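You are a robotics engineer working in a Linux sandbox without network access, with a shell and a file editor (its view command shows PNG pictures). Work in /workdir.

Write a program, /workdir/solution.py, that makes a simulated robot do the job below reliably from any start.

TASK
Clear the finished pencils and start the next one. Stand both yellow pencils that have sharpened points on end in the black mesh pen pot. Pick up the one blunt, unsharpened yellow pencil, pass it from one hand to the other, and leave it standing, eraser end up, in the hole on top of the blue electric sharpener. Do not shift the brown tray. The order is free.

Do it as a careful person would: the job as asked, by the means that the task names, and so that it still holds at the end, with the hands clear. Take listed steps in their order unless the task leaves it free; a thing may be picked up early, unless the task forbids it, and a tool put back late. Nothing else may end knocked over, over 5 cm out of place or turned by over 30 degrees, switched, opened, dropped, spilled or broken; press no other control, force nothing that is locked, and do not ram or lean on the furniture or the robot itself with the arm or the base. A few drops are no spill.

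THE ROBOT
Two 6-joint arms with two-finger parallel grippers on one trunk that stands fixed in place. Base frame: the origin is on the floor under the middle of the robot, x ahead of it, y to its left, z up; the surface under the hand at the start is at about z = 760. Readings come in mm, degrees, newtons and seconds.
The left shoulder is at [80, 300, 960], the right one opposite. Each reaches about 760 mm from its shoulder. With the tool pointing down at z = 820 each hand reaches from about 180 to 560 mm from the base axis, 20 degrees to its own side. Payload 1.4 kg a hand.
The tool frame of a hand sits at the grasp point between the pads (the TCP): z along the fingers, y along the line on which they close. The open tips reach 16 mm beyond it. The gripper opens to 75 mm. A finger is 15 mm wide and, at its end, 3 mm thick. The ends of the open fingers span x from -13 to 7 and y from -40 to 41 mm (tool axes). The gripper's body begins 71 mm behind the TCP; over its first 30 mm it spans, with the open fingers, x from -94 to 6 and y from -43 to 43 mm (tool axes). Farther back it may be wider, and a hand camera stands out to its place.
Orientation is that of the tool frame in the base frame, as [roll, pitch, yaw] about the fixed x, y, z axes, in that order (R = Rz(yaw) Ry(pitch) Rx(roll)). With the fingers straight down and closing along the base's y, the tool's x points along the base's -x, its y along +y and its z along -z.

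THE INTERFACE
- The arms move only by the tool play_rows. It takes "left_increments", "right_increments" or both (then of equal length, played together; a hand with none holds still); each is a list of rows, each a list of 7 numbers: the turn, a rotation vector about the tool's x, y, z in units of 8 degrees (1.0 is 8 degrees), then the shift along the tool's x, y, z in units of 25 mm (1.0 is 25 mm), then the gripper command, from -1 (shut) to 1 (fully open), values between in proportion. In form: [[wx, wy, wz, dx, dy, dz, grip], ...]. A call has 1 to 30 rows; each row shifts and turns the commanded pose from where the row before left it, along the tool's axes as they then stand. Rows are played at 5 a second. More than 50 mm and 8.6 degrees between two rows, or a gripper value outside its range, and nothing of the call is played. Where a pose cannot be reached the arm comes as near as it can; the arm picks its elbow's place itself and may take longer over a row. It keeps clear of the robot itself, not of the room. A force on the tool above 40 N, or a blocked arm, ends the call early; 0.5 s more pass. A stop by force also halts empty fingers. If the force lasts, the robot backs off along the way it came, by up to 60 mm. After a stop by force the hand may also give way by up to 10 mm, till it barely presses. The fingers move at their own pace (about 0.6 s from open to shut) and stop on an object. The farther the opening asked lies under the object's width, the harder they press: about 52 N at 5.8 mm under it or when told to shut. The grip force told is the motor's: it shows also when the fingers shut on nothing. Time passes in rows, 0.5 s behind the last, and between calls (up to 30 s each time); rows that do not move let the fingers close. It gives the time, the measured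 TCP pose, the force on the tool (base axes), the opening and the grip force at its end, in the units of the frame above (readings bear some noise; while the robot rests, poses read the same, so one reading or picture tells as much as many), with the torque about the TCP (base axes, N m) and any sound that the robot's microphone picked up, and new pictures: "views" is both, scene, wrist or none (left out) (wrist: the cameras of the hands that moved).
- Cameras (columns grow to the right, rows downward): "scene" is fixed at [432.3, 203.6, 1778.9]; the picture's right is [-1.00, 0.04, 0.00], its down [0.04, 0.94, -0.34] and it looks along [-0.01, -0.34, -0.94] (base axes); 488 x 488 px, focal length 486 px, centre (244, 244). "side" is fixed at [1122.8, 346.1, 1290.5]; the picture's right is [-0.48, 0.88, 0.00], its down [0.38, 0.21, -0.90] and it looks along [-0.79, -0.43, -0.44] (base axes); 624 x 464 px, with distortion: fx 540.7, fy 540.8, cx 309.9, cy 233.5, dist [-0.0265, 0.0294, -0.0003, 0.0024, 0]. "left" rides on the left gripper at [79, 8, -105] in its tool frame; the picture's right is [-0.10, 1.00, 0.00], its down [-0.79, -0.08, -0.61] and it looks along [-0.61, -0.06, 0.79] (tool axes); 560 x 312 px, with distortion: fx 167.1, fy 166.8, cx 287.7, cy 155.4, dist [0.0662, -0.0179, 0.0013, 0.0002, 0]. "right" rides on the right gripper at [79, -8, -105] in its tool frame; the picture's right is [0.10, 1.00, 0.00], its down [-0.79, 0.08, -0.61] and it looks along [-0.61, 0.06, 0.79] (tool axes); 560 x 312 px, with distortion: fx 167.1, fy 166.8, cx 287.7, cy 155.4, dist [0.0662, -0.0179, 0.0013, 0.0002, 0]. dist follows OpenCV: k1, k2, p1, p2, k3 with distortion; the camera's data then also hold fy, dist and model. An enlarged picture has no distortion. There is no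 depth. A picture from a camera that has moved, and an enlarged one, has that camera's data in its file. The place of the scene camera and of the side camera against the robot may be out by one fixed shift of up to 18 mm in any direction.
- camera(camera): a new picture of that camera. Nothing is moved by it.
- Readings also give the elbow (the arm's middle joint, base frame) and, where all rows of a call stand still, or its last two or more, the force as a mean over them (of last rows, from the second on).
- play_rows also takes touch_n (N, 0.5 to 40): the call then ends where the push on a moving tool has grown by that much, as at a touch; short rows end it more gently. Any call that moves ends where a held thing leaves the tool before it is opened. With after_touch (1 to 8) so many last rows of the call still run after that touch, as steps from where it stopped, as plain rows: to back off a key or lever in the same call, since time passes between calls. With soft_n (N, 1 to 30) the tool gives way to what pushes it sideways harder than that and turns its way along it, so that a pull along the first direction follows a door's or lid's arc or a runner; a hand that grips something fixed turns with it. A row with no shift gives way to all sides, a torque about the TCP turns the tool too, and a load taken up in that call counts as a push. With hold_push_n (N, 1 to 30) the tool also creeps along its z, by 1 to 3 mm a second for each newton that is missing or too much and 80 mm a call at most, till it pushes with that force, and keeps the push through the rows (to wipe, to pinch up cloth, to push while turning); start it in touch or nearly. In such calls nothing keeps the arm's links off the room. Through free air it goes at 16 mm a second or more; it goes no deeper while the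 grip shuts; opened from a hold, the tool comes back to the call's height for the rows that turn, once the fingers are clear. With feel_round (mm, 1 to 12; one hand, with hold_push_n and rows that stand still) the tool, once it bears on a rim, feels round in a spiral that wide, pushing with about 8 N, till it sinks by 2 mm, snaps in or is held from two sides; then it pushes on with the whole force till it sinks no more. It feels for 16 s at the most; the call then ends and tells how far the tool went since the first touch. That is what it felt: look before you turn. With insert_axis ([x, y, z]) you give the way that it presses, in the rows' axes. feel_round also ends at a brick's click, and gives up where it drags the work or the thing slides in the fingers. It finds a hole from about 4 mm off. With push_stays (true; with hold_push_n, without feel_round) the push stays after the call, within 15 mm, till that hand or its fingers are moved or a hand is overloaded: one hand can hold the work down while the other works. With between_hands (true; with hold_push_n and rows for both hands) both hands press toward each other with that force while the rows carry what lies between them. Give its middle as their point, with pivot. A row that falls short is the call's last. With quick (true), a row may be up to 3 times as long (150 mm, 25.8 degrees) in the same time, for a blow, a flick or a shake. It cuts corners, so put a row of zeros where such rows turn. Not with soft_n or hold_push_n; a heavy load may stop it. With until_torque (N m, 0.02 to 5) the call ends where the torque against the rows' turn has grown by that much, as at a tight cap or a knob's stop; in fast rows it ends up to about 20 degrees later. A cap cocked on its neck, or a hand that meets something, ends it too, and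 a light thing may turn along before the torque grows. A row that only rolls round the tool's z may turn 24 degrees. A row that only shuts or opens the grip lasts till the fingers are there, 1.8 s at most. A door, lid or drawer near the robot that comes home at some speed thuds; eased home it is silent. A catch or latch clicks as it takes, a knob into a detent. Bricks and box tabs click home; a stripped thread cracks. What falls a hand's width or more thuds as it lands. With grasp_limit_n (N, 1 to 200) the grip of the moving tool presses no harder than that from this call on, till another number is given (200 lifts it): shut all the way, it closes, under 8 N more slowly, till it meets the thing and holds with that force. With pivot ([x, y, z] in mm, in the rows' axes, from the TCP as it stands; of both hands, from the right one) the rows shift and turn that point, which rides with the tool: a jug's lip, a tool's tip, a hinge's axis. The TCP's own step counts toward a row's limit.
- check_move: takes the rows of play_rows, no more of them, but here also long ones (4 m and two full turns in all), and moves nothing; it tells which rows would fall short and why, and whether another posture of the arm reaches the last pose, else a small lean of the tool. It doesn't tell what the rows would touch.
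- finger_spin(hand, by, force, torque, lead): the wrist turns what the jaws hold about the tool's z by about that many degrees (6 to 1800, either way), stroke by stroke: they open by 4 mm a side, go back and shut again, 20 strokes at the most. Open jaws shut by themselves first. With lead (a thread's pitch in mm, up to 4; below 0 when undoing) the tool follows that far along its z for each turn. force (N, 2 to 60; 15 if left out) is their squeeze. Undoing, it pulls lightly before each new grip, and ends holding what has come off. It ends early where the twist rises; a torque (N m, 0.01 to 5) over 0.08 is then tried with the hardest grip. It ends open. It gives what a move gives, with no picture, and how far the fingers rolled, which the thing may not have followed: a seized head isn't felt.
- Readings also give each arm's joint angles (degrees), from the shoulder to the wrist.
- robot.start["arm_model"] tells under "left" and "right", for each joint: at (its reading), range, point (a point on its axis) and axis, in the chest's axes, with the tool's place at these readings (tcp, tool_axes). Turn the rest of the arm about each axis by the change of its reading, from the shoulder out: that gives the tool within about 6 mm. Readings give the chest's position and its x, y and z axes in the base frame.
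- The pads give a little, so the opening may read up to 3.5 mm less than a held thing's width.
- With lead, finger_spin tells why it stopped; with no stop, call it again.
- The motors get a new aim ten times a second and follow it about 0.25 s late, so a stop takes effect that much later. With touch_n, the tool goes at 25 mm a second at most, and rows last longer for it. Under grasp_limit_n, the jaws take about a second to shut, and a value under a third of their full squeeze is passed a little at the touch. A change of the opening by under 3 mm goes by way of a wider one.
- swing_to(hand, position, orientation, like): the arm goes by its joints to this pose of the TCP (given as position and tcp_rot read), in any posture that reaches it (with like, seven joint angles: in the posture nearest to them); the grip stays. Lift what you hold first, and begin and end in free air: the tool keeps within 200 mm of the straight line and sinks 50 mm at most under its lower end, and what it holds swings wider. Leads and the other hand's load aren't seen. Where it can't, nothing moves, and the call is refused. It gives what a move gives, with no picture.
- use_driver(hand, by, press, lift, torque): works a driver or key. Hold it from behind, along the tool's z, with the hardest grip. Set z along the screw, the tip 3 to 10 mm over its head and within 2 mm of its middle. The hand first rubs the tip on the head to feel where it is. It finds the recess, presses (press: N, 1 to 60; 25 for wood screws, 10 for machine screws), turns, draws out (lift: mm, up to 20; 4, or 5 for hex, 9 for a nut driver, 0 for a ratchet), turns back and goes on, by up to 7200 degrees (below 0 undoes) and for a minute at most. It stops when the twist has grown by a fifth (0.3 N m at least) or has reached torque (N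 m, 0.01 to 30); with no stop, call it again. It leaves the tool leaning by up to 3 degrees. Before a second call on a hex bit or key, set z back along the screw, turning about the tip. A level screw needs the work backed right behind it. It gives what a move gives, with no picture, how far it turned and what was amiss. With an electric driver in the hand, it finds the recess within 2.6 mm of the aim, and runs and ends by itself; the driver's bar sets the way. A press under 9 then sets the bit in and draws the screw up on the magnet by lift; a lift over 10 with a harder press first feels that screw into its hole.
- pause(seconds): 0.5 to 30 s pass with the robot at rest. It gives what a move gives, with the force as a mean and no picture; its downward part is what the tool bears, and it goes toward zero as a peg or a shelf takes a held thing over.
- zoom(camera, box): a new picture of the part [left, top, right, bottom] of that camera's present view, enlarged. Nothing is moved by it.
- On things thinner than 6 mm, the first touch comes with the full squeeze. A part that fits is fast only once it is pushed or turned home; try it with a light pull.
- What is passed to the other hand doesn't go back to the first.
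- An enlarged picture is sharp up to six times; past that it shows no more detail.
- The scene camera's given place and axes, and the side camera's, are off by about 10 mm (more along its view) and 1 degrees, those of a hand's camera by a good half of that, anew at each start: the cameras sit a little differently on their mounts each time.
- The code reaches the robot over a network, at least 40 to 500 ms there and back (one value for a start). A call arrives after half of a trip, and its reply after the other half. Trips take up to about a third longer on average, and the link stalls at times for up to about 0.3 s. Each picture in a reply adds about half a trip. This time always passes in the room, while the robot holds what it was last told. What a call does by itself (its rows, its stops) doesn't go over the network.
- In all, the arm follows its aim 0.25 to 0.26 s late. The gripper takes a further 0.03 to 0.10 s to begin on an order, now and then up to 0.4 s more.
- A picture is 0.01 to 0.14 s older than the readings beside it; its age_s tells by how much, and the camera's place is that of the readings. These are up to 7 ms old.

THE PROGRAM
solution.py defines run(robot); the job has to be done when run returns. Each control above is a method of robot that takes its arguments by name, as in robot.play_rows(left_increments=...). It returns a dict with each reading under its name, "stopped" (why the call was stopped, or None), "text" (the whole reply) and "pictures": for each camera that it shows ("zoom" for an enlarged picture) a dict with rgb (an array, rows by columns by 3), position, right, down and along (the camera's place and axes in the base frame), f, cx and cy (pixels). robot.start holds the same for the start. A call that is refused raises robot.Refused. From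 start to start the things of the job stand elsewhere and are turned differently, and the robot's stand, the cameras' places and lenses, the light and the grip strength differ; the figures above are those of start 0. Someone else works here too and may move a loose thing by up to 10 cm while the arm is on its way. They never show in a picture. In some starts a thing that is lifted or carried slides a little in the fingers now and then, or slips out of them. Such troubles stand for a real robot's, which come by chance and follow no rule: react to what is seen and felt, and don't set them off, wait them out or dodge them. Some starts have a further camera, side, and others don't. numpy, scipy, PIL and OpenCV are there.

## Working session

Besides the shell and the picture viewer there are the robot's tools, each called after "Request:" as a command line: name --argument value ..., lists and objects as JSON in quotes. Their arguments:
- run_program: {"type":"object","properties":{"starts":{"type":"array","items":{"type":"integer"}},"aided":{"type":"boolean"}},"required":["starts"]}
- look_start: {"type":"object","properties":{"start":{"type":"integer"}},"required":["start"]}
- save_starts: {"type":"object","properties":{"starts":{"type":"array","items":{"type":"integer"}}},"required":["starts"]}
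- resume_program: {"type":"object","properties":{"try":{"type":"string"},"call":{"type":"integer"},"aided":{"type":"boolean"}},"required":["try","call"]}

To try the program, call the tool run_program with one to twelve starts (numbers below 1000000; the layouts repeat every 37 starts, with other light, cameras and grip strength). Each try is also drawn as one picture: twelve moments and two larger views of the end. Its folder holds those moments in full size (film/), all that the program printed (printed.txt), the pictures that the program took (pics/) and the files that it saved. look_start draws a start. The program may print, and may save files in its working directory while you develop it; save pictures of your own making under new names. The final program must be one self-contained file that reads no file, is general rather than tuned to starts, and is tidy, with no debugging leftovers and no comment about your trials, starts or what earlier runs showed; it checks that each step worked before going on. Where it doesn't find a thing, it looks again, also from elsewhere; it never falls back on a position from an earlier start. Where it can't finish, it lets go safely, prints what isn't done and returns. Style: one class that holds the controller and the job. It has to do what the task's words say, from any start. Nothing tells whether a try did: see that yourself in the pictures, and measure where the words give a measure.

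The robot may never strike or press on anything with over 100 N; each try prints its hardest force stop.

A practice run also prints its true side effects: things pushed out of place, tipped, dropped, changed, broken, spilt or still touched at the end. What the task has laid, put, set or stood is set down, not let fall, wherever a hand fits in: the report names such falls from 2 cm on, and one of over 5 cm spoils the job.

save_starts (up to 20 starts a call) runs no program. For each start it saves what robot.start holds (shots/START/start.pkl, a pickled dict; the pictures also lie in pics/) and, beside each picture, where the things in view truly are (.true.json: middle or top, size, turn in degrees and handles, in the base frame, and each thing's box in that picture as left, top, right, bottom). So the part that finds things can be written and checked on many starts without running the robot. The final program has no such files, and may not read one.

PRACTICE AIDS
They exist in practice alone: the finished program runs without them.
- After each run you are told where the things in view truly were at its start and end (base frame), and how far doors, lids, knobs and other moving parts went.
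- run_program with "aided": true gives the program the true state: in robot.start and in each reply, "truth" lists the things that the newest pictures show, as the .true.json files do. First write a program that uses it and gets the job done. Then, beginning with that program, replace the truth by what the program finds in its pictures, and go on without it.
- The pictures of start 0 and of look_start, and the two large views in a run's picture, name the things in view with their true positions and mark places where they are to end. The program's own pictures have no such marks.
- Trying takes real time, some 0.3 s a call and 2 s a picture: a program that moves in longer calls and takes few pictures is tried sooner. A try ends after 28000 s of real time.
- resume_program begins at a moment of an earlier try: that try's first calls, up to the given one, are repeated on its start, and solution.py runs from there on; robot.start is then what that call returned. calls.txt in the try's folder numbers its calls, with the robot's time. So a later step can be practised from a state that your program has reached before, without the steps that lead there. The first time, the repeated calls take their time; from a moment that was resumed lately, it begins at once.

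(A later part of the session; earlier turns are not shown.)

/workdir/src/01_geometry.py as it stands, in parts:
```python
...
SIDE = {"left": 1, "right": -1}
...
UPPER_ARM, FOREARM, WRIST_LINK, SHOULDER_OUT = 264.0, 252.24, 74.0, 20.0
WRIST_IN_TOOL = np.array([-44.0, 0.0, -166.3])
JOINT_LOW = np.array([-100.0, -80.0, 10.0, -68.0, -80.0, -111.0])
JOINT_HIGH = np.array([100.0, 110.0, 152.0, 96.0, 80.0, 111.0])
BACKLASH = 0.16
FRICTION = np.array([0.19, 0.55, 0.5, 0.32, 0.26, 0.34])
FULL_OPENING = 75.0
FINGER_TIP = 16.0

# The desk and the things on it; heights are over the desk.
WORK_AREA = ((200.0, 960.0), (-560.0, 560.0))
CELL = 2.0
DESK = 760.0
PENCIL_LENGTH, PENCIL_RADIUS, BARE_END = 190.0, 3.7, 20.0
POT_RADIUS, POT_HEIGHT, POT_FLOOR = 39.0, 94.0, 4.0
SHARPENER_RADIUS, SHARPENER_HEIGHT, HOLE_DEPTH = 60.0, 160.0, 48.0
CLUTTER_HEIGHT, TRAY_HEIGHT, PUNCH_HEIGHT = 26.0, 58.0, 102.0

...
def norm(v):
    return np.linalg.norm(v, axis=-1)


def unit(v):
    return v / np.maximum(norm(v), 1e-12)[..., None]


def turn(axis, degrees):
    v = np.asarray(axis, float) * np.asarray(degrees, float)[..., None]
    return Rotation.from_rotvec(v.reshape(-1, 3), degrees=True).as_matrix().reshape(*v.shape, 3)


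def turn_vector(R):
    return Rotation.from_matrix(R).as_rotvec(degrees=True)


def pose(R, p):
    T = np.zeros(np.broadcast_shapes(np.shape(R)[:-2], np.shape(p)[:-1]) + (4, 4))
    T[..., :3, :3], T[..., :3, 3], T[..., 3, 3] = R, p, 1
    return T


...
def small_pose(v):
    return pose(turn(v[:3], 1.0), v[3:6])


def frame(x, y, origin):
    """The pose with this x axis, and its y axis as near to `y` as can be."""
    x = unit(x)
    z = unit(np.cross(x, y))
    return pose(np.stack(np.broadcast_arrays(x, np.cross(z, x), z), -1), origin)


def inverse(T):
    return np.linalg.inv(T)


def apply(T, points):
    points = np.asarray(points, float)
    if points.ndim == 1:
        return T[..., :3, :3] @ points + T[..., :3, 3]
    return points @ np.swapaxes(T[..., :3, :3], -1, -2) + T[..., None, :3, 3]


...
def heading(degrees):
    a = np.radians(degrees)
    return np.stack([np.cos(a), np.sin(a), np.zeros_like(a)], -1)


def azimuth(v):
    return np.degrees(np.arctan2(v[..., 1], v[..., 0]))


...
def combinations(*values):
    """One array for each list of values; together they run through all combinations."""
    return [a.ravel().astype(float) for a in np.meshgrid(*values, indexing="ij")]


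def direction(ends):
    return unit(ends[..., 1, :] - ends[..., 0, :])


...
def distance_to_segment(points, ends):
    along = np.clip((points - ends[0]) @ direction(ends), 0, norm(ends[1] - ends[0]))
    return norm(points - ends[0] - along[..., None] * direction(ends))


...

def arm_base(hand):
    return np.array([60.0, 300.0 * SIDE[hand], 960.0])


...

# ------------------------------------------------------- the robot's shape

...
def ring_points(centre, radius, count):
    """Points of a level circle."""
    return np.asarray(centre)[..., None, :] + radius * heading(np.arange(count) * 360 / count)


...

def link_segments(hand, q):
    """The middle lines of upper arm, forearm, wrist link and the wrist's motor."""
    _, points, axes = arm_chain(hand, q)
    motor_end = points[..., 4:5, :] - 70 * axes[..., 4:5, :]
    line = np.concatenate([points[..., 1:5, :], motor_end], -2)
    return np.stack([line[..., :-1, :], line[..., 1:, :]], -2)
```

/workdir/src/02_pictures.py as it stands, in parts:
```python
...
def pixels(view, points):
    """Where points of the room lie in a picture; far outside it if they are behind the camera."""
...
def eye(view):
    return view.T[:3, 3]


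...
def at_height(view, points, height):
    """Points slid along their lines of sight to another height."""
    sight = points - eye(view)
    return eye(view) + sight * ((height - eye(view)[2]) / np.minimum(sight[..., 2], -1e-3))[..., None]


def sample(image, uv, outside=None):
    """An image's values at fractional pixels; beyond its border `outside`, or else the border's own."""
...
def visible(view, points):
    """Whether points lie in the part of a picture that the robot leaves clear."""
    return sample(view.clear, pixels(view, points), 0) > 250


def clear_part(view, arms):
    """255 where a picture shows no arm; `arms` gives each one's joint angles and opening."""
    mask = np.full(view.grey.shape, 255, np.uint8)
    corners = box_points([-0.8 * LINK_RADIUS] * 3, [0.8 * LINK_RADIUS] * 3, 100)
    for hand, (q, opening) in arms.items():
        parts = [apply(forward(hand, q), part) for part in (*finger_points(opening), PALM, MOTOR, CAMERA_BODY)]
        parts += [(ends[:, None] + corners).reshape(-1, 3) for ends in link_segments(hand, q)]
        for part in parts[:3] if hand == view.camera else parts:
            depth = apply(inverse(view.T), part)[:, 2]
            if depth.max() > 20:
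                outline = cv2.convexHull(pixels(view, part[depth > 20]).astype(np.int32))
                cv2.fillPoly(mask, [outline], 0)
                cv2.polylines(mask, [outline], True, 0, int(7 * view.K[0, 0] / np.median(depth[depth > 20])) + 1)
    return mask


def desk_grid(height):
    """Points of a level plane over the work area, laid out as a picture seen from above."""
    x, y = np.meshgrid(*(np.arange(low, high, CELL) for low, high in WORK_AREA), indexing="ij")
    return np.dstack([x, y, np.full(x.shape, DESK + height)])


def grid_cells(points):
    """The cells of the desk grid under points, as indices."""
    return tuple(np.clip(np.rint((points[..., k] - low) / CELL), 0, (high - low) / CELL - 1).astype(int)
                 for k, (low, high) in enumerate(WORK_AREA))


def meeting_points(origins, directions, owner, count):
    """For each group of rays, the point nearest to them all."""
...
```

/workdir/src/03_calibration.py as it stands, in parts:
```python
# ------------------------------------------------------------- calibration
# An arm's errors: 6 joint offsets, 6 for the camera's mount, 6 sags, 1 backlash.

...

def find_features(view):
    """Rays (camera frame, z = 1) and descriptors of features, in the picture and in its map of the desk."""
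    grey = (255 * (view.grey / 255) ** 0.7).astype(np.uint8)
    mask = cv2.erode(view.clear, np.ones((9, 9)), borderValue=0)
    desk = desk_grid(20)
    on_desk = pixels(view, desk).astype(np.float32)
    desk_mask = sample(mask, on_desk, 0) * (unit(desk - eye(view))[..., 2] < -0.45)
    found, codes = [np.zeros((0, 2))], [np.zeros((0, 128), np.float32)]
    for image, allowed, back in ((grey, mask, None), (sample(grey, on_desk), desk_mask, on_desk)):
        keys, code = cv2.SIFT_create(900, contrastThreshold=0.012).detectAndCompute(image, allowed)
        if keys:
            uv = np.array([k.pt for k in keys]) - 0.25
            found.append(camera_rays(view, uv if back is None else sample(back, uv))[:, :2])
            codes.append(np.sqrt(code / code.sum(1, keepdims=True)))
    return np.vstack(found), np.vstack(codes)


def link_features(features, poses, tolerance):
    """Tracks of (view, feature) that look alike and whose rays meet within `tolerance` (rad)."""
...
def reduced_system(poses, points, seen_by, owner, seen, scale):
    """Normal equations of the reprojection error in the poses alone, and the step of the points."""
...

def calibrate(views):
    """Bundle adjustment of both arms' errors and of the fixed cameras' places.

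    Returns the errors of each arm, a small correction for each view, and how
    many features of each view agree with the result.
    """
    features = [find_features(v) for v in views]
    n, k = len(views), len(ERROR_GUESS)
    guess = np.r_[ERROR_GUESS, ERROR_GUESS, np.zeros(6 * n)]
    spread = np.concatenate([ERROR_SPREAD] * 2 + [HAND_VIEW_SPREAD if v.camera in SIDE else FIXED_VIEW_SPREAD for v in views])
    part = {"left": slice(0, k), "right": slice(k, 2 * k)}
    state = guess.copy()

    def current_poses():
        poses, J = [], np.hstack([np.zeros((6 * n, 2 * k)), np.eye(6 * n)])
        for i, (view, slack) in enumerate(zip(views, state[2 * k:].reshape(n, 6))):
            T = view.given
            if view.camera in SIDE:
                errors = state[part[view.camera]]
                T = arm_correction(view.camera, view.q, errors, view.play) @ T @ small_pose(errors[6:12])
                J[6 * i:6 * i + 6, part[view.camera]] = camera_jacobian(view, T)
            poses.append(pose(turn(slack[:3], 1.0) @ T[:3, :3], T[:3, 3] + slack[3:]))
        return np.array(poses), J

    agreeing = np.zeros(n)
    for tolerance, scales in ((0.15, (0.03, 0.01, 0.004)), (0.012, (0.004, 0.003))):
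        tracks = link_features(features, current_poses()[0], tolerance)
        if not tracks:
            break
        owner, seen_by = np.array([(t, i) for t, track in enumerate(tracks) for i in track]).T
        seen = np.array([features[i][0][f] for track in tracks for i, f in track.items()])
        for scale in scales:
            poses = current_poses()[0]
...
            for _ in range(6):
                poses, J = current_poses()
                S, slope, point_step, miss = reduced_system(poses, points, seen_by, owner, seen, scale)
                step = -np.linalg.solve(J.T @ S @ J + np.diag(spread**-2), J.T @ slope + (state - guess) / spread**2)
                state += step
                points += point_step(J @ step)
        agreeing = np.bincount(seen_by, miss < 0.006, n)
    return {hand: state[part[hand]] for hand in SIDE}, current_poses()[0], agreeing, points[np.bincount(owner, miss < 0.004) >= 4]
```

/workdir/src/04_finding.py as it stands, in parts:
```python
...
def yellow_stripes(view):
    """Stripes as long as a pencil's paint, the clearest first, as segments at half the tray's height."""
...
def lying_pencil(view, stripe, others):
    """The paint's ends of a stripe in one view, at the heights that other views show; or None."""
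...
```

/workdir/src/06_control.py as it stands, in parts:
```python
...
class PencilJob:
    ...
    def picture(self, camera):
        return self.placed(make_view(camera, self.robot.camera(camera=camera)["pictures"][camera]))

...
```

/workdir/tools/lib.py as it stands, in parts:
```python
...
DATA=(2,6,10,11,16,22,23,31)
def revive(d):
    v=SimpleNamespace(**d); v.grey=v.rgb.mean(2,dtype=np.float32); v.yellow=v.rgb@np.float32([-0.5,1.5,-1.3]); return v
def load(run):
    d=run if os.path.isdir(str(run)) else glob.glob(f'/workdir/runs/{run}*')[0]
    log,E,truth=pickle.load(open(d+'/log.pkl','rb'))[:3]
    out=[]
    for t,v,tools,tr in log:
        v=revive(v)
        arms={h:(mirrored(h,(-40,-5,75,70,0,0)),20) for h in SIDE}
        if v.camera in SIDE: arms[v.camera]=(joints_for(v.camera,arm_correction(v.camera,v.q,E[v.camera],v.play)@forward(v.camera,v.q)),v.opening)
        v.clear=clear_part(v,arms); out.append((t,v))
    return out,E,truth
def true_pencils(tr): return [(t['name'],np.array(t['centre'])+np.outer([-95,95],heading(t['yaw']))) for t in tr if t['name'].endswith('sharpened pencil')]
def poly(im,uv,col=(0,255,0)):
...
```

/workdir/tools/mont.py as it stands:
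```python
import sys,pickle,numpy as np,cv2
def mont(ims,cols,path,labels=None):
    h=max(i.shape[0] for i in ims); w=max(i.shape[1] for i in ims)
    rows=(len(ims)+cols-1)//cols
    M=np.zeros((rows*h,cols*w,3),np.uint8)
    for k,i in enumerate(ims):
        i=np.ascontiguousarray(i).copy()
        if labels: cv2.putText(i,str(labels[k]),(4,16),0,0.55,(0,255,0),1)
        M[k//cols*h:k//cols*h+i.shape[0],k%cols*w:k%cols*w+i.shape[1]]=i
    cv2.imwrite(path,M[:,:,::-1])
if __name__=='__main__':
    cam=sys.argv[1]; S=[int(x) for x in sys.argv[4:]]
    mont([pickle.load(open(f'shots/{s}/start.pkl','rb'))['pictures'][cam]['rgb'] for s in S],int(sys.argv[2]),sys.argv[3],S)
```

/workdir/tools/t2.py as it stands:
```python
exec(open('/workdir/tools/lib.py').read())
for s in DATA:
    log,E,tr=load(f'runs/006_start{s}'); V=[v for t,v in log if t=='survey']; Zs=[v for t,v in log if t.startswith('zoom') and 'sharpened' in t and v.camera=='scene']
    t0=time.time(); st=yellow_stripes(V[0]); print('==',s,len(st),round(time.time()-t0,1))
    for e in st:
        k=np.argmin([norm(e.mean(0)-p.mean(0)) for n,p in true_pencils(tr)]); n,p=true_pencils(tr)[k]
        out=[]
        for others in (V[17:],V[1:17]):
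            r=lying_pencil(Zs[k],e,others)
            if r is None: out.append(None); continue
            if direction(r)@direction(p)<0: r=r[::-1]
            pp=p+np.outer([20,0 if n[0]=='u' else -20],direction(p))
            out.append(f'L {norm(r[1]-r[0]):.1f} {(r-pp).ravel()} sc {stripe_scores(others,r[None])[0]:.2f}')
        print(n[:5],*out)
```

```bash
cd /workdir; python3 - <<'E'
s=open('src/01_geometry.py').read()
a=s.index("def arm_base(hand)"); b=s.index("# ------------------------------------------------------- the robot's shape")
s=s[:a]+'''def make_arm(hand, errors):
    """An arm's model: its errors, its base's true pose, and its usual joint errors."""
    base = pose(np.eye(3), [60.0, 300.0 * SIDE[hand], 960.0]) @ small_pose(errors[BASE])
    return SimpleNamespace(hand=hand, errors=errors, base=base, offsets=errors[OFFSET] + errors[SAG] * [0, 8, 5, 0.8, 0, 0])


NOMINAL = {hand: make_arm(hand, np.zeros(30)) for hand in SIDE}


def mirrored(hand, q):
    """Joint angles of the right arm, carried over to this one."""
    return np.array(q, float) * (1 if hand == "right" else np.array([-1, 1, 1, 1, -1, -1]))


def arm_chain(arm, q):
    """The tool's pose, and a point and the axis of every joint."""
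    R = arm.base[:3, :3] @ turn(Z, q[..., 0])
    up, across = R[..., 2], R[..., 1]
    points = [arm.base[:3, 3] + out * R[..., 0] for out in (0, SHOULDER_OUT)]
    for joint, length in ((1, UPPER_ARM), (2, FOREARM), (3, WRIST_LINK)):
        R = R @ turn(Y, q[..., joint])
        points.append(points[-1] + length * R[..., 2])
    yaw_axis = R[..., 0]
    R = R @ turn(X, q[..., 4]) @ turn(Z, q[..., 5])
    axes = [up, across, across, across, yaw_axis, R[..., 2]]
    return pose(R, points[-1] - R @ WRIST_IN_TOOL), np.stack(points + points[-1:], -2), np.stack(axes, -2)


def forward(arm, q):
    return arm_chain(arm, q)[0]


def joints_for(arm, T):
    """Elbow-up joint angles for a tool pose; a straight elbow where it is too far."""
    T = inverse(arm.base) @ T
    wrist = apply(T, WRIST_IN_TOOL)
    M = turn(Z, -azimuth(wrist)) @ T[..., :3, :3]
    pitch = np.arctan2(M[..., 0, 2], M[..., 2, 2])
    pitch = pitch + 2 * np.pi * (pitch < -0.5)
    out = norm(wrist[..., :2]) - SHOULDER_OUT - WRIST_LINK * np.sin(pitch)
    up = wrist[..., 2] - WRIST_LINK * np.cos(pitch)
    bend = np.arccos(np.clip((out**2 + up**2 - UPPER_ARM**2 - FOREARM**2) / (2 * UPPER_ARM * FOREARM), -1, 1))
    lean = np.arctan2(out, up) - np.arctan2(FOREARM * np.sin(bend), UPPER_ARM + FOREARM * np.cos(bend))
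    yaw, roll = np.arcsin(np.clip(-M[..., 1, 2], -1, 1)), np.arctan2(M[..., 1, 0], M[..., 1, 1])
    return np.degrees(np.stack([np.radians(azimuth(wrist)), lean, bend, pitch - lean - bend, yaw, roll], -1))


def joint_room(arm, T):
    """Degrees left to the nearest joint limit at a pose, where a straight elbow counts half; below zero out of reach."""
    q = joints_for(arm, T) - arm.offsets
    return np.minimum((q - JOINT_LOW) * [1, 1, 0.5, 1, 1, 1], JOINT_HIGH - q).min(-1)


def joint_loads(arm, q, slack):
    """Rough holding torques (N m), which bend the joints, and the side of its play that each joint rests on."""
    _, points, axes = arm_chain(arm, q)
    centres = np.array([(points[1] + points[2]) / 2, (points[2] + points[3]) / 2, points[4], points[4] + 60 * axes[5]])
    weights = np.array([1.2, 0.9, 0.4, 1.1]) * 9.81e-3
    torques = np.zeros(6)
    for j in range(1, 5):
        lever = weights[j - 1:] @ (centres[j - 1:] - points[j])
        torques[j] = lever[0] * axes[j, 1] - lever[1] * axes[j, 0]
    return torques, np.r_[slack, np.tanh(torques[1:] / 0.1)]


def joint_errors(arm, q, slack):
    """True joint angles less the read ones."""
    torques, sides = joint_loads(arm, q, slack)
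    return arm.errors[OFFSET] + arm.errors[SAG] * torques + arm.errors[PLAY] * sides


def joint_path(arm, start, goal):
    """Joint angles from start (left out) to goal, in steps that fit a row."""
    n = int(np.abs(goal - start).max() / 5) + 1
    while True:
        path = np.linspace(start, goal, n + 1)
        poses = forward(arm, path)
        steps = inverse(poses[:-1]) @ poses[1:]
        excess = max(norm(steps[:, :3, 3]).max() / 34, norm(turn_vector(steps[:, :3, :3])).max() / 5.5)
        if excess <= 1:
            return path[1:]
        n = int(n * excess) + 1


'''+s[b:]
s=s.replace('''BACKLASH = 0.16
''','').replace('''FINGER_TIP = 16.0
''','''FINGER_TIP = 16.0

# An arm's errors, six of each kind, with their usual values and spreads.
OFFSET, MOUNT, BASE, SAG, PLAY = (slice(6 * k, 6 * k + 6) for k in range(5))
USUAL_ERRORS = np.array([[0, 0.55, -0.3, 0.9, 0, 0.5], [0, 0, 0, 0, 0, 0], [0.3, -1.2, 0, 3, 0, 0],
                         [0, 0.045, 0.13, 0.22, 0.33, 0], [0.12, 0, 0, 0.07, 0.15, 0]]).ravel()
ERROR_SPREAD = np.array([[0.45, 0.45, 0.9, 2.2, 2.2, 2.2], [0.35, 0.35, 0.35, 4.5, 4.5, 4.5], [0.3, 0.35, 1e-3, 5.5, 3.5, 3.5],
                         [1e-3, 0.015, 0.08, 0.12, 0.2, 1e-3], [0.03, 1e-3, 1e-3, 0.05, 0.06, 1e-3]]).ravel()
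''')
s=s.replace("def link_segments(hand, q)","def link_segments(arm, q)").replace("_, points, axes = arm_chain(hand, q)\n    motor_end","_, points, axes = arm_chain(arm, q)\n    motor_end")
open('src/01_geometry.py','w').write(s)

s=open('src/02_pictures.py').read()
s=s.replace('''def clear_part(view, arms):
    """255 where a picture shows no arm; `arms` gives each one's joint angles and opening."""''','''def clear_part(view, postures):
    """255 where a picture shows no arm; a posture is an arm with its joint angles and opening."""''')
s=s.replace("for hand, (q, opening) in arms.items():","for arm, q, opening in postures:").replace("forward(hand, q), part","forward(arm, q), part").replace("link_segments(hand, q)","link_segments(arm, q)").replace("if hand == view.camera","if arm.hand == view.camera")
open('src/02_pictures.py','w').write(s)

s=open('src/03_calibration.py').read()
a=s.index("# An arm's errors: 6"); b=s.index("def find_features")
s=s[:a]+'''
HAND_VIEW_SPREAD = np.r_[[0.09] * 3, [0.7] * 3]
FIXED_VIEW_SPREAD = np.r_[[1.0] * 3, [18.0] * 3]


def hand_camera_pose(arm, view):
    """The true pose of a hand's camera, from the joint angles read with its picture."""
    mount = inverse(forward(NOMINAL[arm.hand], view.q)) @ view.given
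    return forward(arm, view.q + joint_errors(arm, view.q, view.slack)) @ mount @ small_pose(arm.errors[MOUNT])


def camera_jacobian(arm, view, T):
    """How a hand's camera turns and shifts with each of its arm's errors."""
    def about(points, axes):
        return np.hstack([axes, np.radians(np.cross(axes, T[:3, 3] - points))]).T

    joints = about(*arm_chain(arm, view.q)[1:])
    torques, sides = joint_loads(arm, view.q, view.slack)
    return np.hstack([joints, np.kron(np.eye(2), T[:3, :3]), about(arm.base[:3, 3], np.eye(3)), np.eye(6)[:, 3:],
                      joints * torques, joints * sides])


'''+s[b:]
a=s.index("def calibrate(")
s=s[:a]+'''def calibrate(views):
    """Bundle adjustment of both arms' errors and of the views' poses.

    Returns the arms, each view's pose, and how many of its features agree with the result.
    """
    features = [find_features(view) for view in views]
    n, k = len(views), len(USUAL_ERRORS)
    guess = np.r_[USUAL_ERRORS, USUAL_ERRORS, np.zeros(6 * n)]
    spread = np.concatenate([ERROR_SPREAD] * 2 + [HAND_VIEW_SPREAD if v.camera in SIDE else FIXED_VIEW_SPREAD for v in views])
    part = {"left": slice(0, k), "right": slice(k, 2 * k)}
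    state = guess.copy()

    def model():
        arms = {hand: make_arm(hand, state[part[hand]]) for hand in SIDE}
        poses, J = [], np.hstack([np.zeros((6 * n, 2 * k)), np.eye(6 * n)])
        for i, (view, rest) in enumerate(zip(views, state[2 * k:].reshape(n, 6))):
            T = view.given
            if view.camera in SIDE:
                T = hand_camera_pose(arms[view.camera], view)
                J[6 * i:6 * i + 6, part[view.camera]] = camera_jacobian(arms[view.camera], view, T)
            poses.append(pose(turn(rest[:3], 1.0) @ T[:3, :3], T[:3, 3] + rest[3:]))
        return arms, np.array(poses), J

    agreeing = np.zeros(n)
    for tolerance, scales in ((0.15, (0.03, 0.01, 0.004)), (0.012, (0.004, 0.003))):
        tracks = link_features(features, model()[1], tolerance)
        if not tracks:
            break
        owner, seen_by = np.array([(t, i) for t, track in enumerate(tracks) for i in track]).T
        seen = np.array([features[i][0][f] for track in tracks for i, f in track.items()])
        for scale in scales:
            poses = model()[1]
            sights = np.einsum("nij,nj->ni", poses[seen_by, :3, :3], unit(np.c_[seen, np.ones(len(seen))]))
            points = meeting_points(poses[seen_by, :3, 3], sights, owner, len(tracks))
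            for _ in range(6):
                _, poses, J = model()
                S, slope, point_step, miss = reduced_system(poses, points, seen_by, owner, seen, scale)
                step = -np.linalg.solve(J.T @ S @ J + np.diag(spread**-2), J.T @ slope + (state - guess) / spread**2)
                state = state + step
                points += point_step(J @ step)
        agreeing = np.bincount(seen_by, miss < 0.006, n)
    return *model()[:2], agreeing


'''
open('src/03_calibration.py','w').write(s)
E
cat > tools/recal.py <<'E'
import sys,pickle,glob,time
for f in sorted(glob.glob('/workdir/src/0[1-3]*.py')): exec(compile(open(f).read(),f,'exec'))
for s in [int(a) for a in sys.argv[1:]]:
    log,E,tr=pickle.load(open(f'runs/006_start{s}/log.pkl','rb'))
    arms={h:make_arm(h,USUAL_ERRORS) for h in SIDE}; out=[]
    for t,d,_,_ in log:
        v=SimpleNamespace(**d); v.grey=v.rgb.mean(2,dtype=np.float32); v.slack=getattr(v,'play',0); out.append((t,v))
    def place(v,T=None):
        post={h:(arms[h],mirrored(h,(-40,-5,75,70,0,0)),20) for h in SIDE}
        if v.camera in SIDE: a=arms[v.camera]; v.T=hand_camera_pose(a,v); post[v.camera]=(a,v.q+joint_errors(a,v.q,v.slack),v.opening)
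        else: v.T=v.given if T is None else T
        v.clear=clear_part(v,post.values())
    V=[v for t,v in out if t=='survey']
    for v in V: place(v)
    t0=time.time(); arms,P,ag=calibrate(V)
    for t,v in out: place(v,P[0])
    sl=np.array([np.r_[turn_vector(T[:3,:3]@v.T[:3,:3].T),T[:3,3]-v.T[:3,3]] for v,T in zip(V[1:],P[1:])])
    print(s,round(time.time()-t0),ag.min(),np.median(ag),ag[0],sl.std(0).round(2))
    for t,v in out: del v.grey
    pickle.dump(([(t,vars(v)) for t,v in out],arms,tr),open(f'runs/006_start{s}/log2.pkl','wb'))
E
python3 - <<'E'
s=open('/workdir/tools/lib.py').read()
a=s.index("def load("); b=s.index("def true_pencils")
s=s[:a]+'''def load(run):
    d=run if os.path.isdir(str(run)) else glob.glob(f'/workdir/runs/{run}*')[0]
    log,arms,truth=pickle.load(open(d+'/log2.pkl','rb'))[:3]
    return [(t,revive(v)) for t,v in log],arms,truth
'''+s[b:]
open('/workdir/tools/lib.py','w').write(s)
E
(OMP_NUM_THREADS=1 python3 tools/recal.py 2 6 10 11 &  OMP_NUM_THREADS=1 python3 tools/recal.py 16 22 23 31; wait); OMP_NUM_THREADS=1 python3 tools/t2.py
```

```text
16 9 34.0 89.0 101.0 [0.03 0.04 0.05 0.21 0.23 0.28]
22 9 30.0 83.0 83.0 [0.03 0.04 0.05 0.29 0.23 0.35]
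23 8 32.0 77.0 62.0 [0.03 0.04 0.05 0.27 0.23 0.34]
31 8 24.0 71.0 46.0 [0.03 0.04 0.05 0.27 0.24 0.28]
2 10 42.0 92.0 121.0 [0.03 0.03 0.05 0.21 0.23 0.36]
6 8 32.0 71.0 84.0 [0.03 0.04 0.05 0.24 0.22 0.25]
10 10 42.0 94.0 144.0 [0.03 0.04 0.05 0.24 0.3  0.31]
11 9 32.0 97.0 97.0 [0.03 0.04 0.05 0.27 0.22 0.34]
== 2 3 1.3
unsha L 168.9 [-0.5  4.4  2.2 -1.8  4.9 -3.7] sc 0.94 L 169.1 [-0.7  4.5  1.2 -1.6  5.4 -2.8] sc 0.92
sharp L 147.7 [ 0.2  5.  -2.4  2.6  3.9 -1. ] sc 0.88 L 146.1 [-0.7  5.  -1.1  3.3  4.4 -0.3] sc 0.95
sharp L 145.7 [-1.7  4.8 -1.2  1.   1.4 -0.8] sc 0.79 L 146.1 [-0.2  3.6 -1.   2.2  0.4 -0.8] sc 0.94
== 6 3 1.3
unsha L 168.6 [-6.  -5.4  3.9 -7.5 -7.  -1.7] sc 0.95 L 169.1 [-5.6 -5.4  2.9 -6.5 -7.  -2. ] sc 0.93
sharp L 147.2 [-4.1 -6.7 -0.6 -1.4 -5.5  1.7] sc 0.89 L 146.7 [-4.1 -6.2  0.4 -0.9 -5.1  1.8] sc 0.96
sharp L 147.0 [-4.2 -4.6  1.  -6.6 -2.8  0.3] sc 0.91 L 147.2 [-3.9 -5.3  0.9 -6.  -3.4  0.4] sc 0.96
== 10 3 1.3
unsha L 170.0 [0.4 1.8 4.4 0.4 2.1 0.7] sc 0.96 L 168.7 [ 0.8  2.   4.4 -0.6  2.3  1.1] sc 0.91
sharp L 148.0 [1.7 2.  1.8 3.8 1.5 2. ] sc 0.91 L 146.2 [0.3 2.3 2.8 4.2 1.6 2.5] sc 0.90
sharp L 147.5 [-0.   1.8  1.4  2.1  3.4  1.1] sc 0.97 L 147.1 [-1.1  1.2  4.7  1.9  2.7  1.2] sc 0.89
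== 11 3 1.3
unsha L 167.9 [-3.4  2.1  6.2 -5.6  2.6  0.5] sc 0.88 L 165.3 [-3.3  1.9  4.2 -8.1  2.5  0.5] sc 0.62
sharp L 146.7 [-3.4  2.5  2.5 -0.1  2.5  2.9] sc 0.69 L 145.3 [-5.2  2.7  3.4 -0.4  2.9  4. ] sc 0.73
sharp L 148.1 [-4.   1.6  1.1 -2.1  2.2  1.8] sc 0.94 L 146.6 [-4.5  2.5  3.9 -1.1  2.6  2.9] sc 0.90
== 16 3 1.3
unsha L 169.3 [-3.9 -0.7  8.  -4.7 -0.7  2.4] sc 0.78 L 167.0 [-3.4 -0.7  6.7 -6.4 -0.4  3.4] sc 0.87
sharp L 148.4 [-1.7 -1.2  1.5 -0.1 -0.8  3.9] sc 0.61 L 146.5 [-3.5 -0.4  5.   0.  -0.1  5.4] sc 0.92
sharp L 147.4 [-3.7 -1.6  3.4 -1.1 -2.8  3.3] sc 0.95 L 148.0 [-2.4 -2.1  3.6 -0.5 -3.   4. ] sc 0.98
== 22 3 1.3
unsha L 169.4 [-4.4  2.5  4.5 -5.1  2.6 -1. ] sc 0.89 L 168.8 [-3.9  3.   4.8 -5.2  2.4 -0.8] sc 0.93
sharp L 147.0 [-3.7  2.9  1.5 -0.6  2.3  2.1] sc 0.70 L 145.6 [-4.1  2.8  1.7  0.4  2.8  3.1] sc 0.94
sharp L 147.1 [-4.9  1.4  1.  -2.   1.7  2.1] sc 0.94 L 146.7 [-5.   1.5  1.2 -1.6  2.   2.8] sc 0.97
== 23 3 1.3
unsha L 168.1 [-2.3  2.   5.2 -4.3  2.   0.3] sc 0.92 L 169.7 [-2.9  2.4  4.9 -3.3  2.7  1.6] sc 0.93
sharp L 147.2 [-1.8  2.3  2.2  1.   1.9  3.3] sc 0.86 L 146.6 [-2.4  2.6  3.3  1.1  2.6  4.6] sc 0.95
sharp L 147.4 [-1.3  1.5  1.6  1.   2.9  2.4] sc 0.91 L 146.8 [-1.9  1.4  3.7  1.   2.9  2.7] sc 0.82
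== 31 3 1.3
unsha L 169.1 [-1.3 -0.1  6.8 -2.3 -0.3  2.7] sc 0.94 L 170.1 [-1.1  0.1  6.  -1.  -0.2  2.5] sc 0.91
sharp L 147.2 [-0.7  0.3  4.7  2.3 -0.2  4.1] sc 0.88 L 146.7 [-0.5  0.7  5.1  2.9  0.6  4.9] sc 0.95
sharp L 146.9 [-0.6  0.   2.6  2.5 -0.4  2.2] sc 0.95 L 147.0 [-0.1  0.2  3.7  2.9 -0.1  3.6] sc 0.87
```

```bash
cd /workdir; sed -i 's/\[0.3, -1.2, 0, 3, 0, 0\]/[0.3, -1.2, 0, 5, -1, -2]/' src/01_geometry.py
cat >> src/04_finding.py <<'E'


# ---------------------------------------------- finding pot and sharpener
# The pot's rim and the sharpener's top panel are dark, level, rounded rectangles in brighter surroundings:
# centre (3), heading, half lengths of the straight sides (2) and corner radius.

def outline(shape, count=72):
    """Points all round a rounded rectangle, and their outward normals."""
    spokes = heading(np.arange(count) * 360 / count) * 0.7 * (norm(shape[4:6]) + 2 * shape[6])
    core = np.clip(spokes, -np.r_[shape[4:6], 0], np.r_[shape[4:6], 0])
    normals, R = unit(spokes - core), turn(Z, shape[3])
    return shape[:3] + (core + shape[6] * normals) @ R.T, normals @ R.T


def brightening(view, inner, outer):
    """How much brighter a picture is at the outer points than at the inner ones, from -1 to 1."""
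    a, b = (sample(view.grey, pixels(view, p)) for p in (inner, outer))
    return (b - a) / (a + b + 20) * visible(view, inner) * visible(view, outer)


def fit_outline(views, shape, spread, reach=6.0):
    """The shape that best follows dark-to-bright edges, and the share of its visible outline that does."""
    guess, share = shape, 0.0
    for reach in (reach, 3.0, 2.0):
        points, normals = outline(shape)
        offsets = np.arange(-reach, reach + 0.01, 0.2)
        probes = points[:, None] + offsets[:, None] * normals[:, None]
        edges, seen = [], 10
        for view in views:
            step = normals[:, None] * max(0.7, norm(shape[:3] - eye(view)) / view.K[0, 0])
            rise = sample(view.grey, pixels(view, probes + step)) - sample(view.grey, pixels(view, probes - step))
            best = rise.argmax(1)
            edge, clear = probes[np.arange(len(best)), best], visible(view, probes).all(1)
            good = clear & (best > 0) & (best < len(offsets) - 1) & (brightening(view, edge - step[:, 0], edge + step[:, 0]) > 0.12)
            edges.append((view, edge[good], good))
            seen += clear.sum()

        def misses(state):
            points, normals = outline(state)
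            found = []
            for view, edge, good in edges:
                plane = unit(np.cross(np.cross(Z, normals[good]), edge - eye(view)))
                found.append(((points[good] - edge) * plane).sum(1) / np.hypot(0.5, norm(state[:3] - eye(view)) / view.K[0, 0]))
            return np.concatenate([np.arcsinh(np.concatenate(found)), (state - guess) / spread])

        fit = least_squares(misses, shape)
        shape, share = fit.x, (np.abs(fit.fun[:-7]) < 1.2).sum() / seen
    return shape, share


def pot_guess(view):
    """The rim over the dark disc that best shows the pot's silhouette."""
    feet = desk_grid(0)[::2, ::2].reshape(-1, 3)
    feet = feet[sample(view.grey, pixels(view, feet), 255) < 0.6 * np.percentile(view.grey, 85)]
    rim = feet + POT_HEIGHT * Z
    edges = [brightening(view, ring_points(c, POT_RADIUS - 2, 24), ring_points(c, POT_RADIUS + 6, 24)) for c in (feet, rim)]
    filled = brightening(view, ring_points(feet, POT_RADIUS / 2, 24), ring_points(feet, POT_RADIUS + 6, 24))
    score = np.minimum(np.max(edges, 0), 0.3).mean(1) + 0.5 * np.minimum(filled, 0.3).mean(1)
    return np.r_[rim[score.argmax()], 0, 0, 0, POT_RADIUS] if len(feet) else None


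def desk_colour(view):
    """The colour of the bare desk."""
    middle = desk_grid(0)[90:240:4, 220:380:4].reshape(-1, 3)
    colours = sample(view.rgb, pixels(view, middle)).astype(float)
    return np.median(colours[colours.sum(1) >= np.median(colours.sum(1))], 0)


def sharpener_guess(view):
    """The top panel, as the bluest patch that has a bright frame."""
    grid = desk_grid(SHARPENER_HEIGHT)
    colours = sample(view.rgb, pixels(view, grid)) / desk_colour(view)
    blue = np.minimum(colours[..., 2] - colours[..., :2].max(2), 0.1) * visible(view, grid)
    blue = cv2.blur(blue, (int(50 / CELL),) * 2)
    dx, dy = combinations(*[np.arange(-24, 25, 3)] * 2)
    centres = grid[np.unravel_index(blue.argmax(), blue.shape)] + np.c_[dx, dy, 0 * dx]
    scores = []
    for angle in range(0, 180, 6):
        points, normals = outline(np.r_[0, 0, 0, angle, PANEL], 36)
        scores.append(brightening(view, centres[:, None] + points - 2.5 * normals, centres[:, None] + points + 2.5 * normals).mean(1))
    angle, centre = np.unravel_index(np.argmax(scores), np.shape(scores))
    return np.r_[centres[centre], 6 * angle, PANEL]


# --------------------------------------------------------------- obstacles
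# An obstacle is a map of the distance to its outline on the desk grid, and the height of its top.

def region(mask, height):
    outside, within = (cv2.distanceTransform(m.astype(np.uint8), cv2.DIST_L2, 5) for m in (~mask, mask))
    return np.minimum(outside, 500) * CELL - within * CELL - np.where(mask, -CELL, CELL) / 2, DESK + height


def disc(centre, radius, top):
    return norm(desk_grid(0)[..., :2] - centre[:2]) - radius, top


def large_parts(mask, size):
    """The connected parts of a mask whose extent reaches `size` (mm)."""
    _, labels, stats, _ = cv2.connectedComponentsWithStats(mask.astype(np.uint8))
    return mask & (stats[:, 2:4].max(1) * CELL >= size)[labels]


def fixed_obstacles(view, pencils):
    """Whatever is neither bare desk nor a pencil, the tray's walls, and the dark thing in the tray."""
    def colours(height):
        grid = desk_grid(height)
        r, g, b = np.moveaxis(sample(view.rgb, pixels(view, grid)) / desk_colour(view), 2, 0) + 0.04
        covered = np.any([distance_to_segment(grid, at_height(view, ends, DESK + height)) < 9 for ends in pencils] + [r < 0], 0)
        return r, g, b, covered

    def brown_hull(height):
        r, g, b, covered = colours(height)
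        brown = ((b < 0.62 * r) & (g > 0.48 * r) & (g < 0.9 * r) & ~covered).astype(np.uint8)
        brown = cv2.morphologyEx(cv2.morphologyEx(brown, cv2.MORPH_CLOSE, np.ones((3, 3))), cv2.MORPH_OPEN, np.ones((5, 5)))
        _, labels = cv2.connectedComponents(cv2.dilate(brown, np.ones((13, 13))))
        hull = np.zeros_like(brown)
        if brown.any():
            largest = brown & (labels == np.bincount(labels[brown > 0]).argmax())
            cv2.fillPoly(hull, [np.rint(cv2.boxPoints(cv2.minAreaRect(cv2.findNonZero(largest)))).astype(np.int32)], 1)
        return hull > 0

    r, g, b, covered = colours(0.7 * CLUTTER_HEIGHT)
    clutter = large_parts(((g < 0.5) | (g < 0.7 * r)) & ~covered, 26)
    tray = brown_hull(TRAY_HEIGHT) & brown_hull(CLUTTER_HEIGHT)
    inner = ndimage.binary_erosion(tray, iterations=3)
    r, g, b, covered = colours(TRAY_HEIGHT)
    dark = ndimage.binary_opening(inner & (b > 0.7 * r) & (g < 0.5), iterations=5)
    return [region(clutter | tray, CLUTTER_HEIGHT), region(tray & ~inner, TRAY_HEIGHT), region(dark, PUNCH_HEIGHT)]


E
sed -i 's/^CLUTTER_HEIGHT, TRAY/PANEL = (29.0, 24.0, 11.0)\nCLUTTER_HEIGHT, TRAY/' src/01_geometry.py
cat > tools/t7.py <<'E'
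exec(open('/workdir/tools/lib.py').read())
ims=[]
for s in DATA:
    log,E,tr=load(f'runs/006_start{s}'); V=[v for t,v in log if t=='survey']; sc=V[0]
    T={t['name']:t for t in tr}
    t0=time.time(); g=pot_guess(sc); t1=time.time(); zp=[v for t,v in log if t=='zoom pen pot']
    p,sh=fit_outline(zp+V[1:],g,np.array([10,10,10,1e-3,1e-3,1e-3,5]))
    print(s,'pot',round(t1-t0,1),g[:2]-T['pen pot']['top'][:2],p[:2]-T['pen pot']['top'][:2],p[[2,6]],round(sh,2),round(fit_outline(zp[:1],g,np.array([10,10,1,1e-3,1e-3,1e-3,.5]))[1],2),end=' | ')
    g=sharpener_guess(sc); zs=[v for t,v in log if t.startswith('zoom electric')]
    q,sh=fit_outline(zs+V[1:],g,np.array([10,10,10,10,5,5,5]),4.)
    print('shp',g[:2]-T['electric sharpener hole']['top'][:2],g[3],q[:2]-T['electric sharpener hole']['top'][:2],q[2:],round(sh,2))
    pen=[lying_pencil(sc,e,V[17:]) for e in yellow_stripes(sc)]; pen=[e+np.outer([-22,22],direction(e)) for e in pen]
    ob=fixed_obstacles(sc,pen)
    im=sample(sc.rgb,pixels(sc,desk_grid(TRAY_HEIGHT))).copy()
    for (d,top),c in zip(ob,((0,255,255),(0,255,0),(255,0,255))): im[(d<0)&(d>-2.1)]=c
    for sh_ in (p,q): im[grid_cells(at_height(sc,outline(sh_)[0],DESK+TRAY_HEIGHT))]=(255,0,0)
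    ims.append(im[20:340,30:450])
mont(ims,4,'view/a.png',DATA)
E
OMP_NUM_THREADS=1 python3 tools/t7.py
```

```text
2 pot 0.4 [-1.  3.] [-1.5  4.1] [853.5  41.7] 0.57 0.8 | shp [371.  98.] 90.0 [371.1  95.8] [921.1  89.6  29.7  24.8  11.5] 0.05
6 pot 0.4 [ -2. -12.] [-3.4 -7.4] [856.3  41.2] 0.72 0.8 | shp [ 100. -649.] 120.0 [ 102.1 -650.1] [917.5 118.5  29.8  23.3  11.3] 0.09
10 pot 0.3 [ 3. -2.] [1.8 0.4] [855.8  41.9] 0.5 0.7 | shp [0. 2.] 84.0 [-0.4  0.8] [923.2  84.   29.4  23.3  11.5] 0.98
11 pot 0.5 [-1.  2.] [-3.2  2.4] [856.1  41.7] 0.54 0.74 | shp [-5.  2.] 84.0 [-4.6  1.7] [924.5  84.   29.6  23.7  11.1] 0.93
16 pot 0.5 [-3.  0.] [-3.3 -1.6] [858.6  41.7] 0.66 0.76 | shp [-4.  0.] 84.0 [-3.1 -1.5] [925.6  83.8  29.7  23.6  11.1] 0.93
22 pot 0.4 [-4.  3.] [-4.3  1.4] [856.8  41.6] 0.74 0.74 | shp [-5.  0.] 84.0 [-4.3  1. ] [922.4  83.9  29.4  23.6  11.2] 0.95
23 pot 0.5 [-4.  0.] [-2.4  0.9] [855.8  41.6] 0.52 0.83 | shp [ 352. -338.] 0.0 [ 353.8 -340.6] [919.5   1.4  29.1  23.6  10.7] 0.03
31 pot 0.4 [ 0. -5.] [-0.7 -0.9] [858.7  41.4] 0.63 0.83 | shp [-2.  1.] 84.0 [-1.  -0.3] [923.9  83.9  29.6  23.5  11.3] 0.91
```

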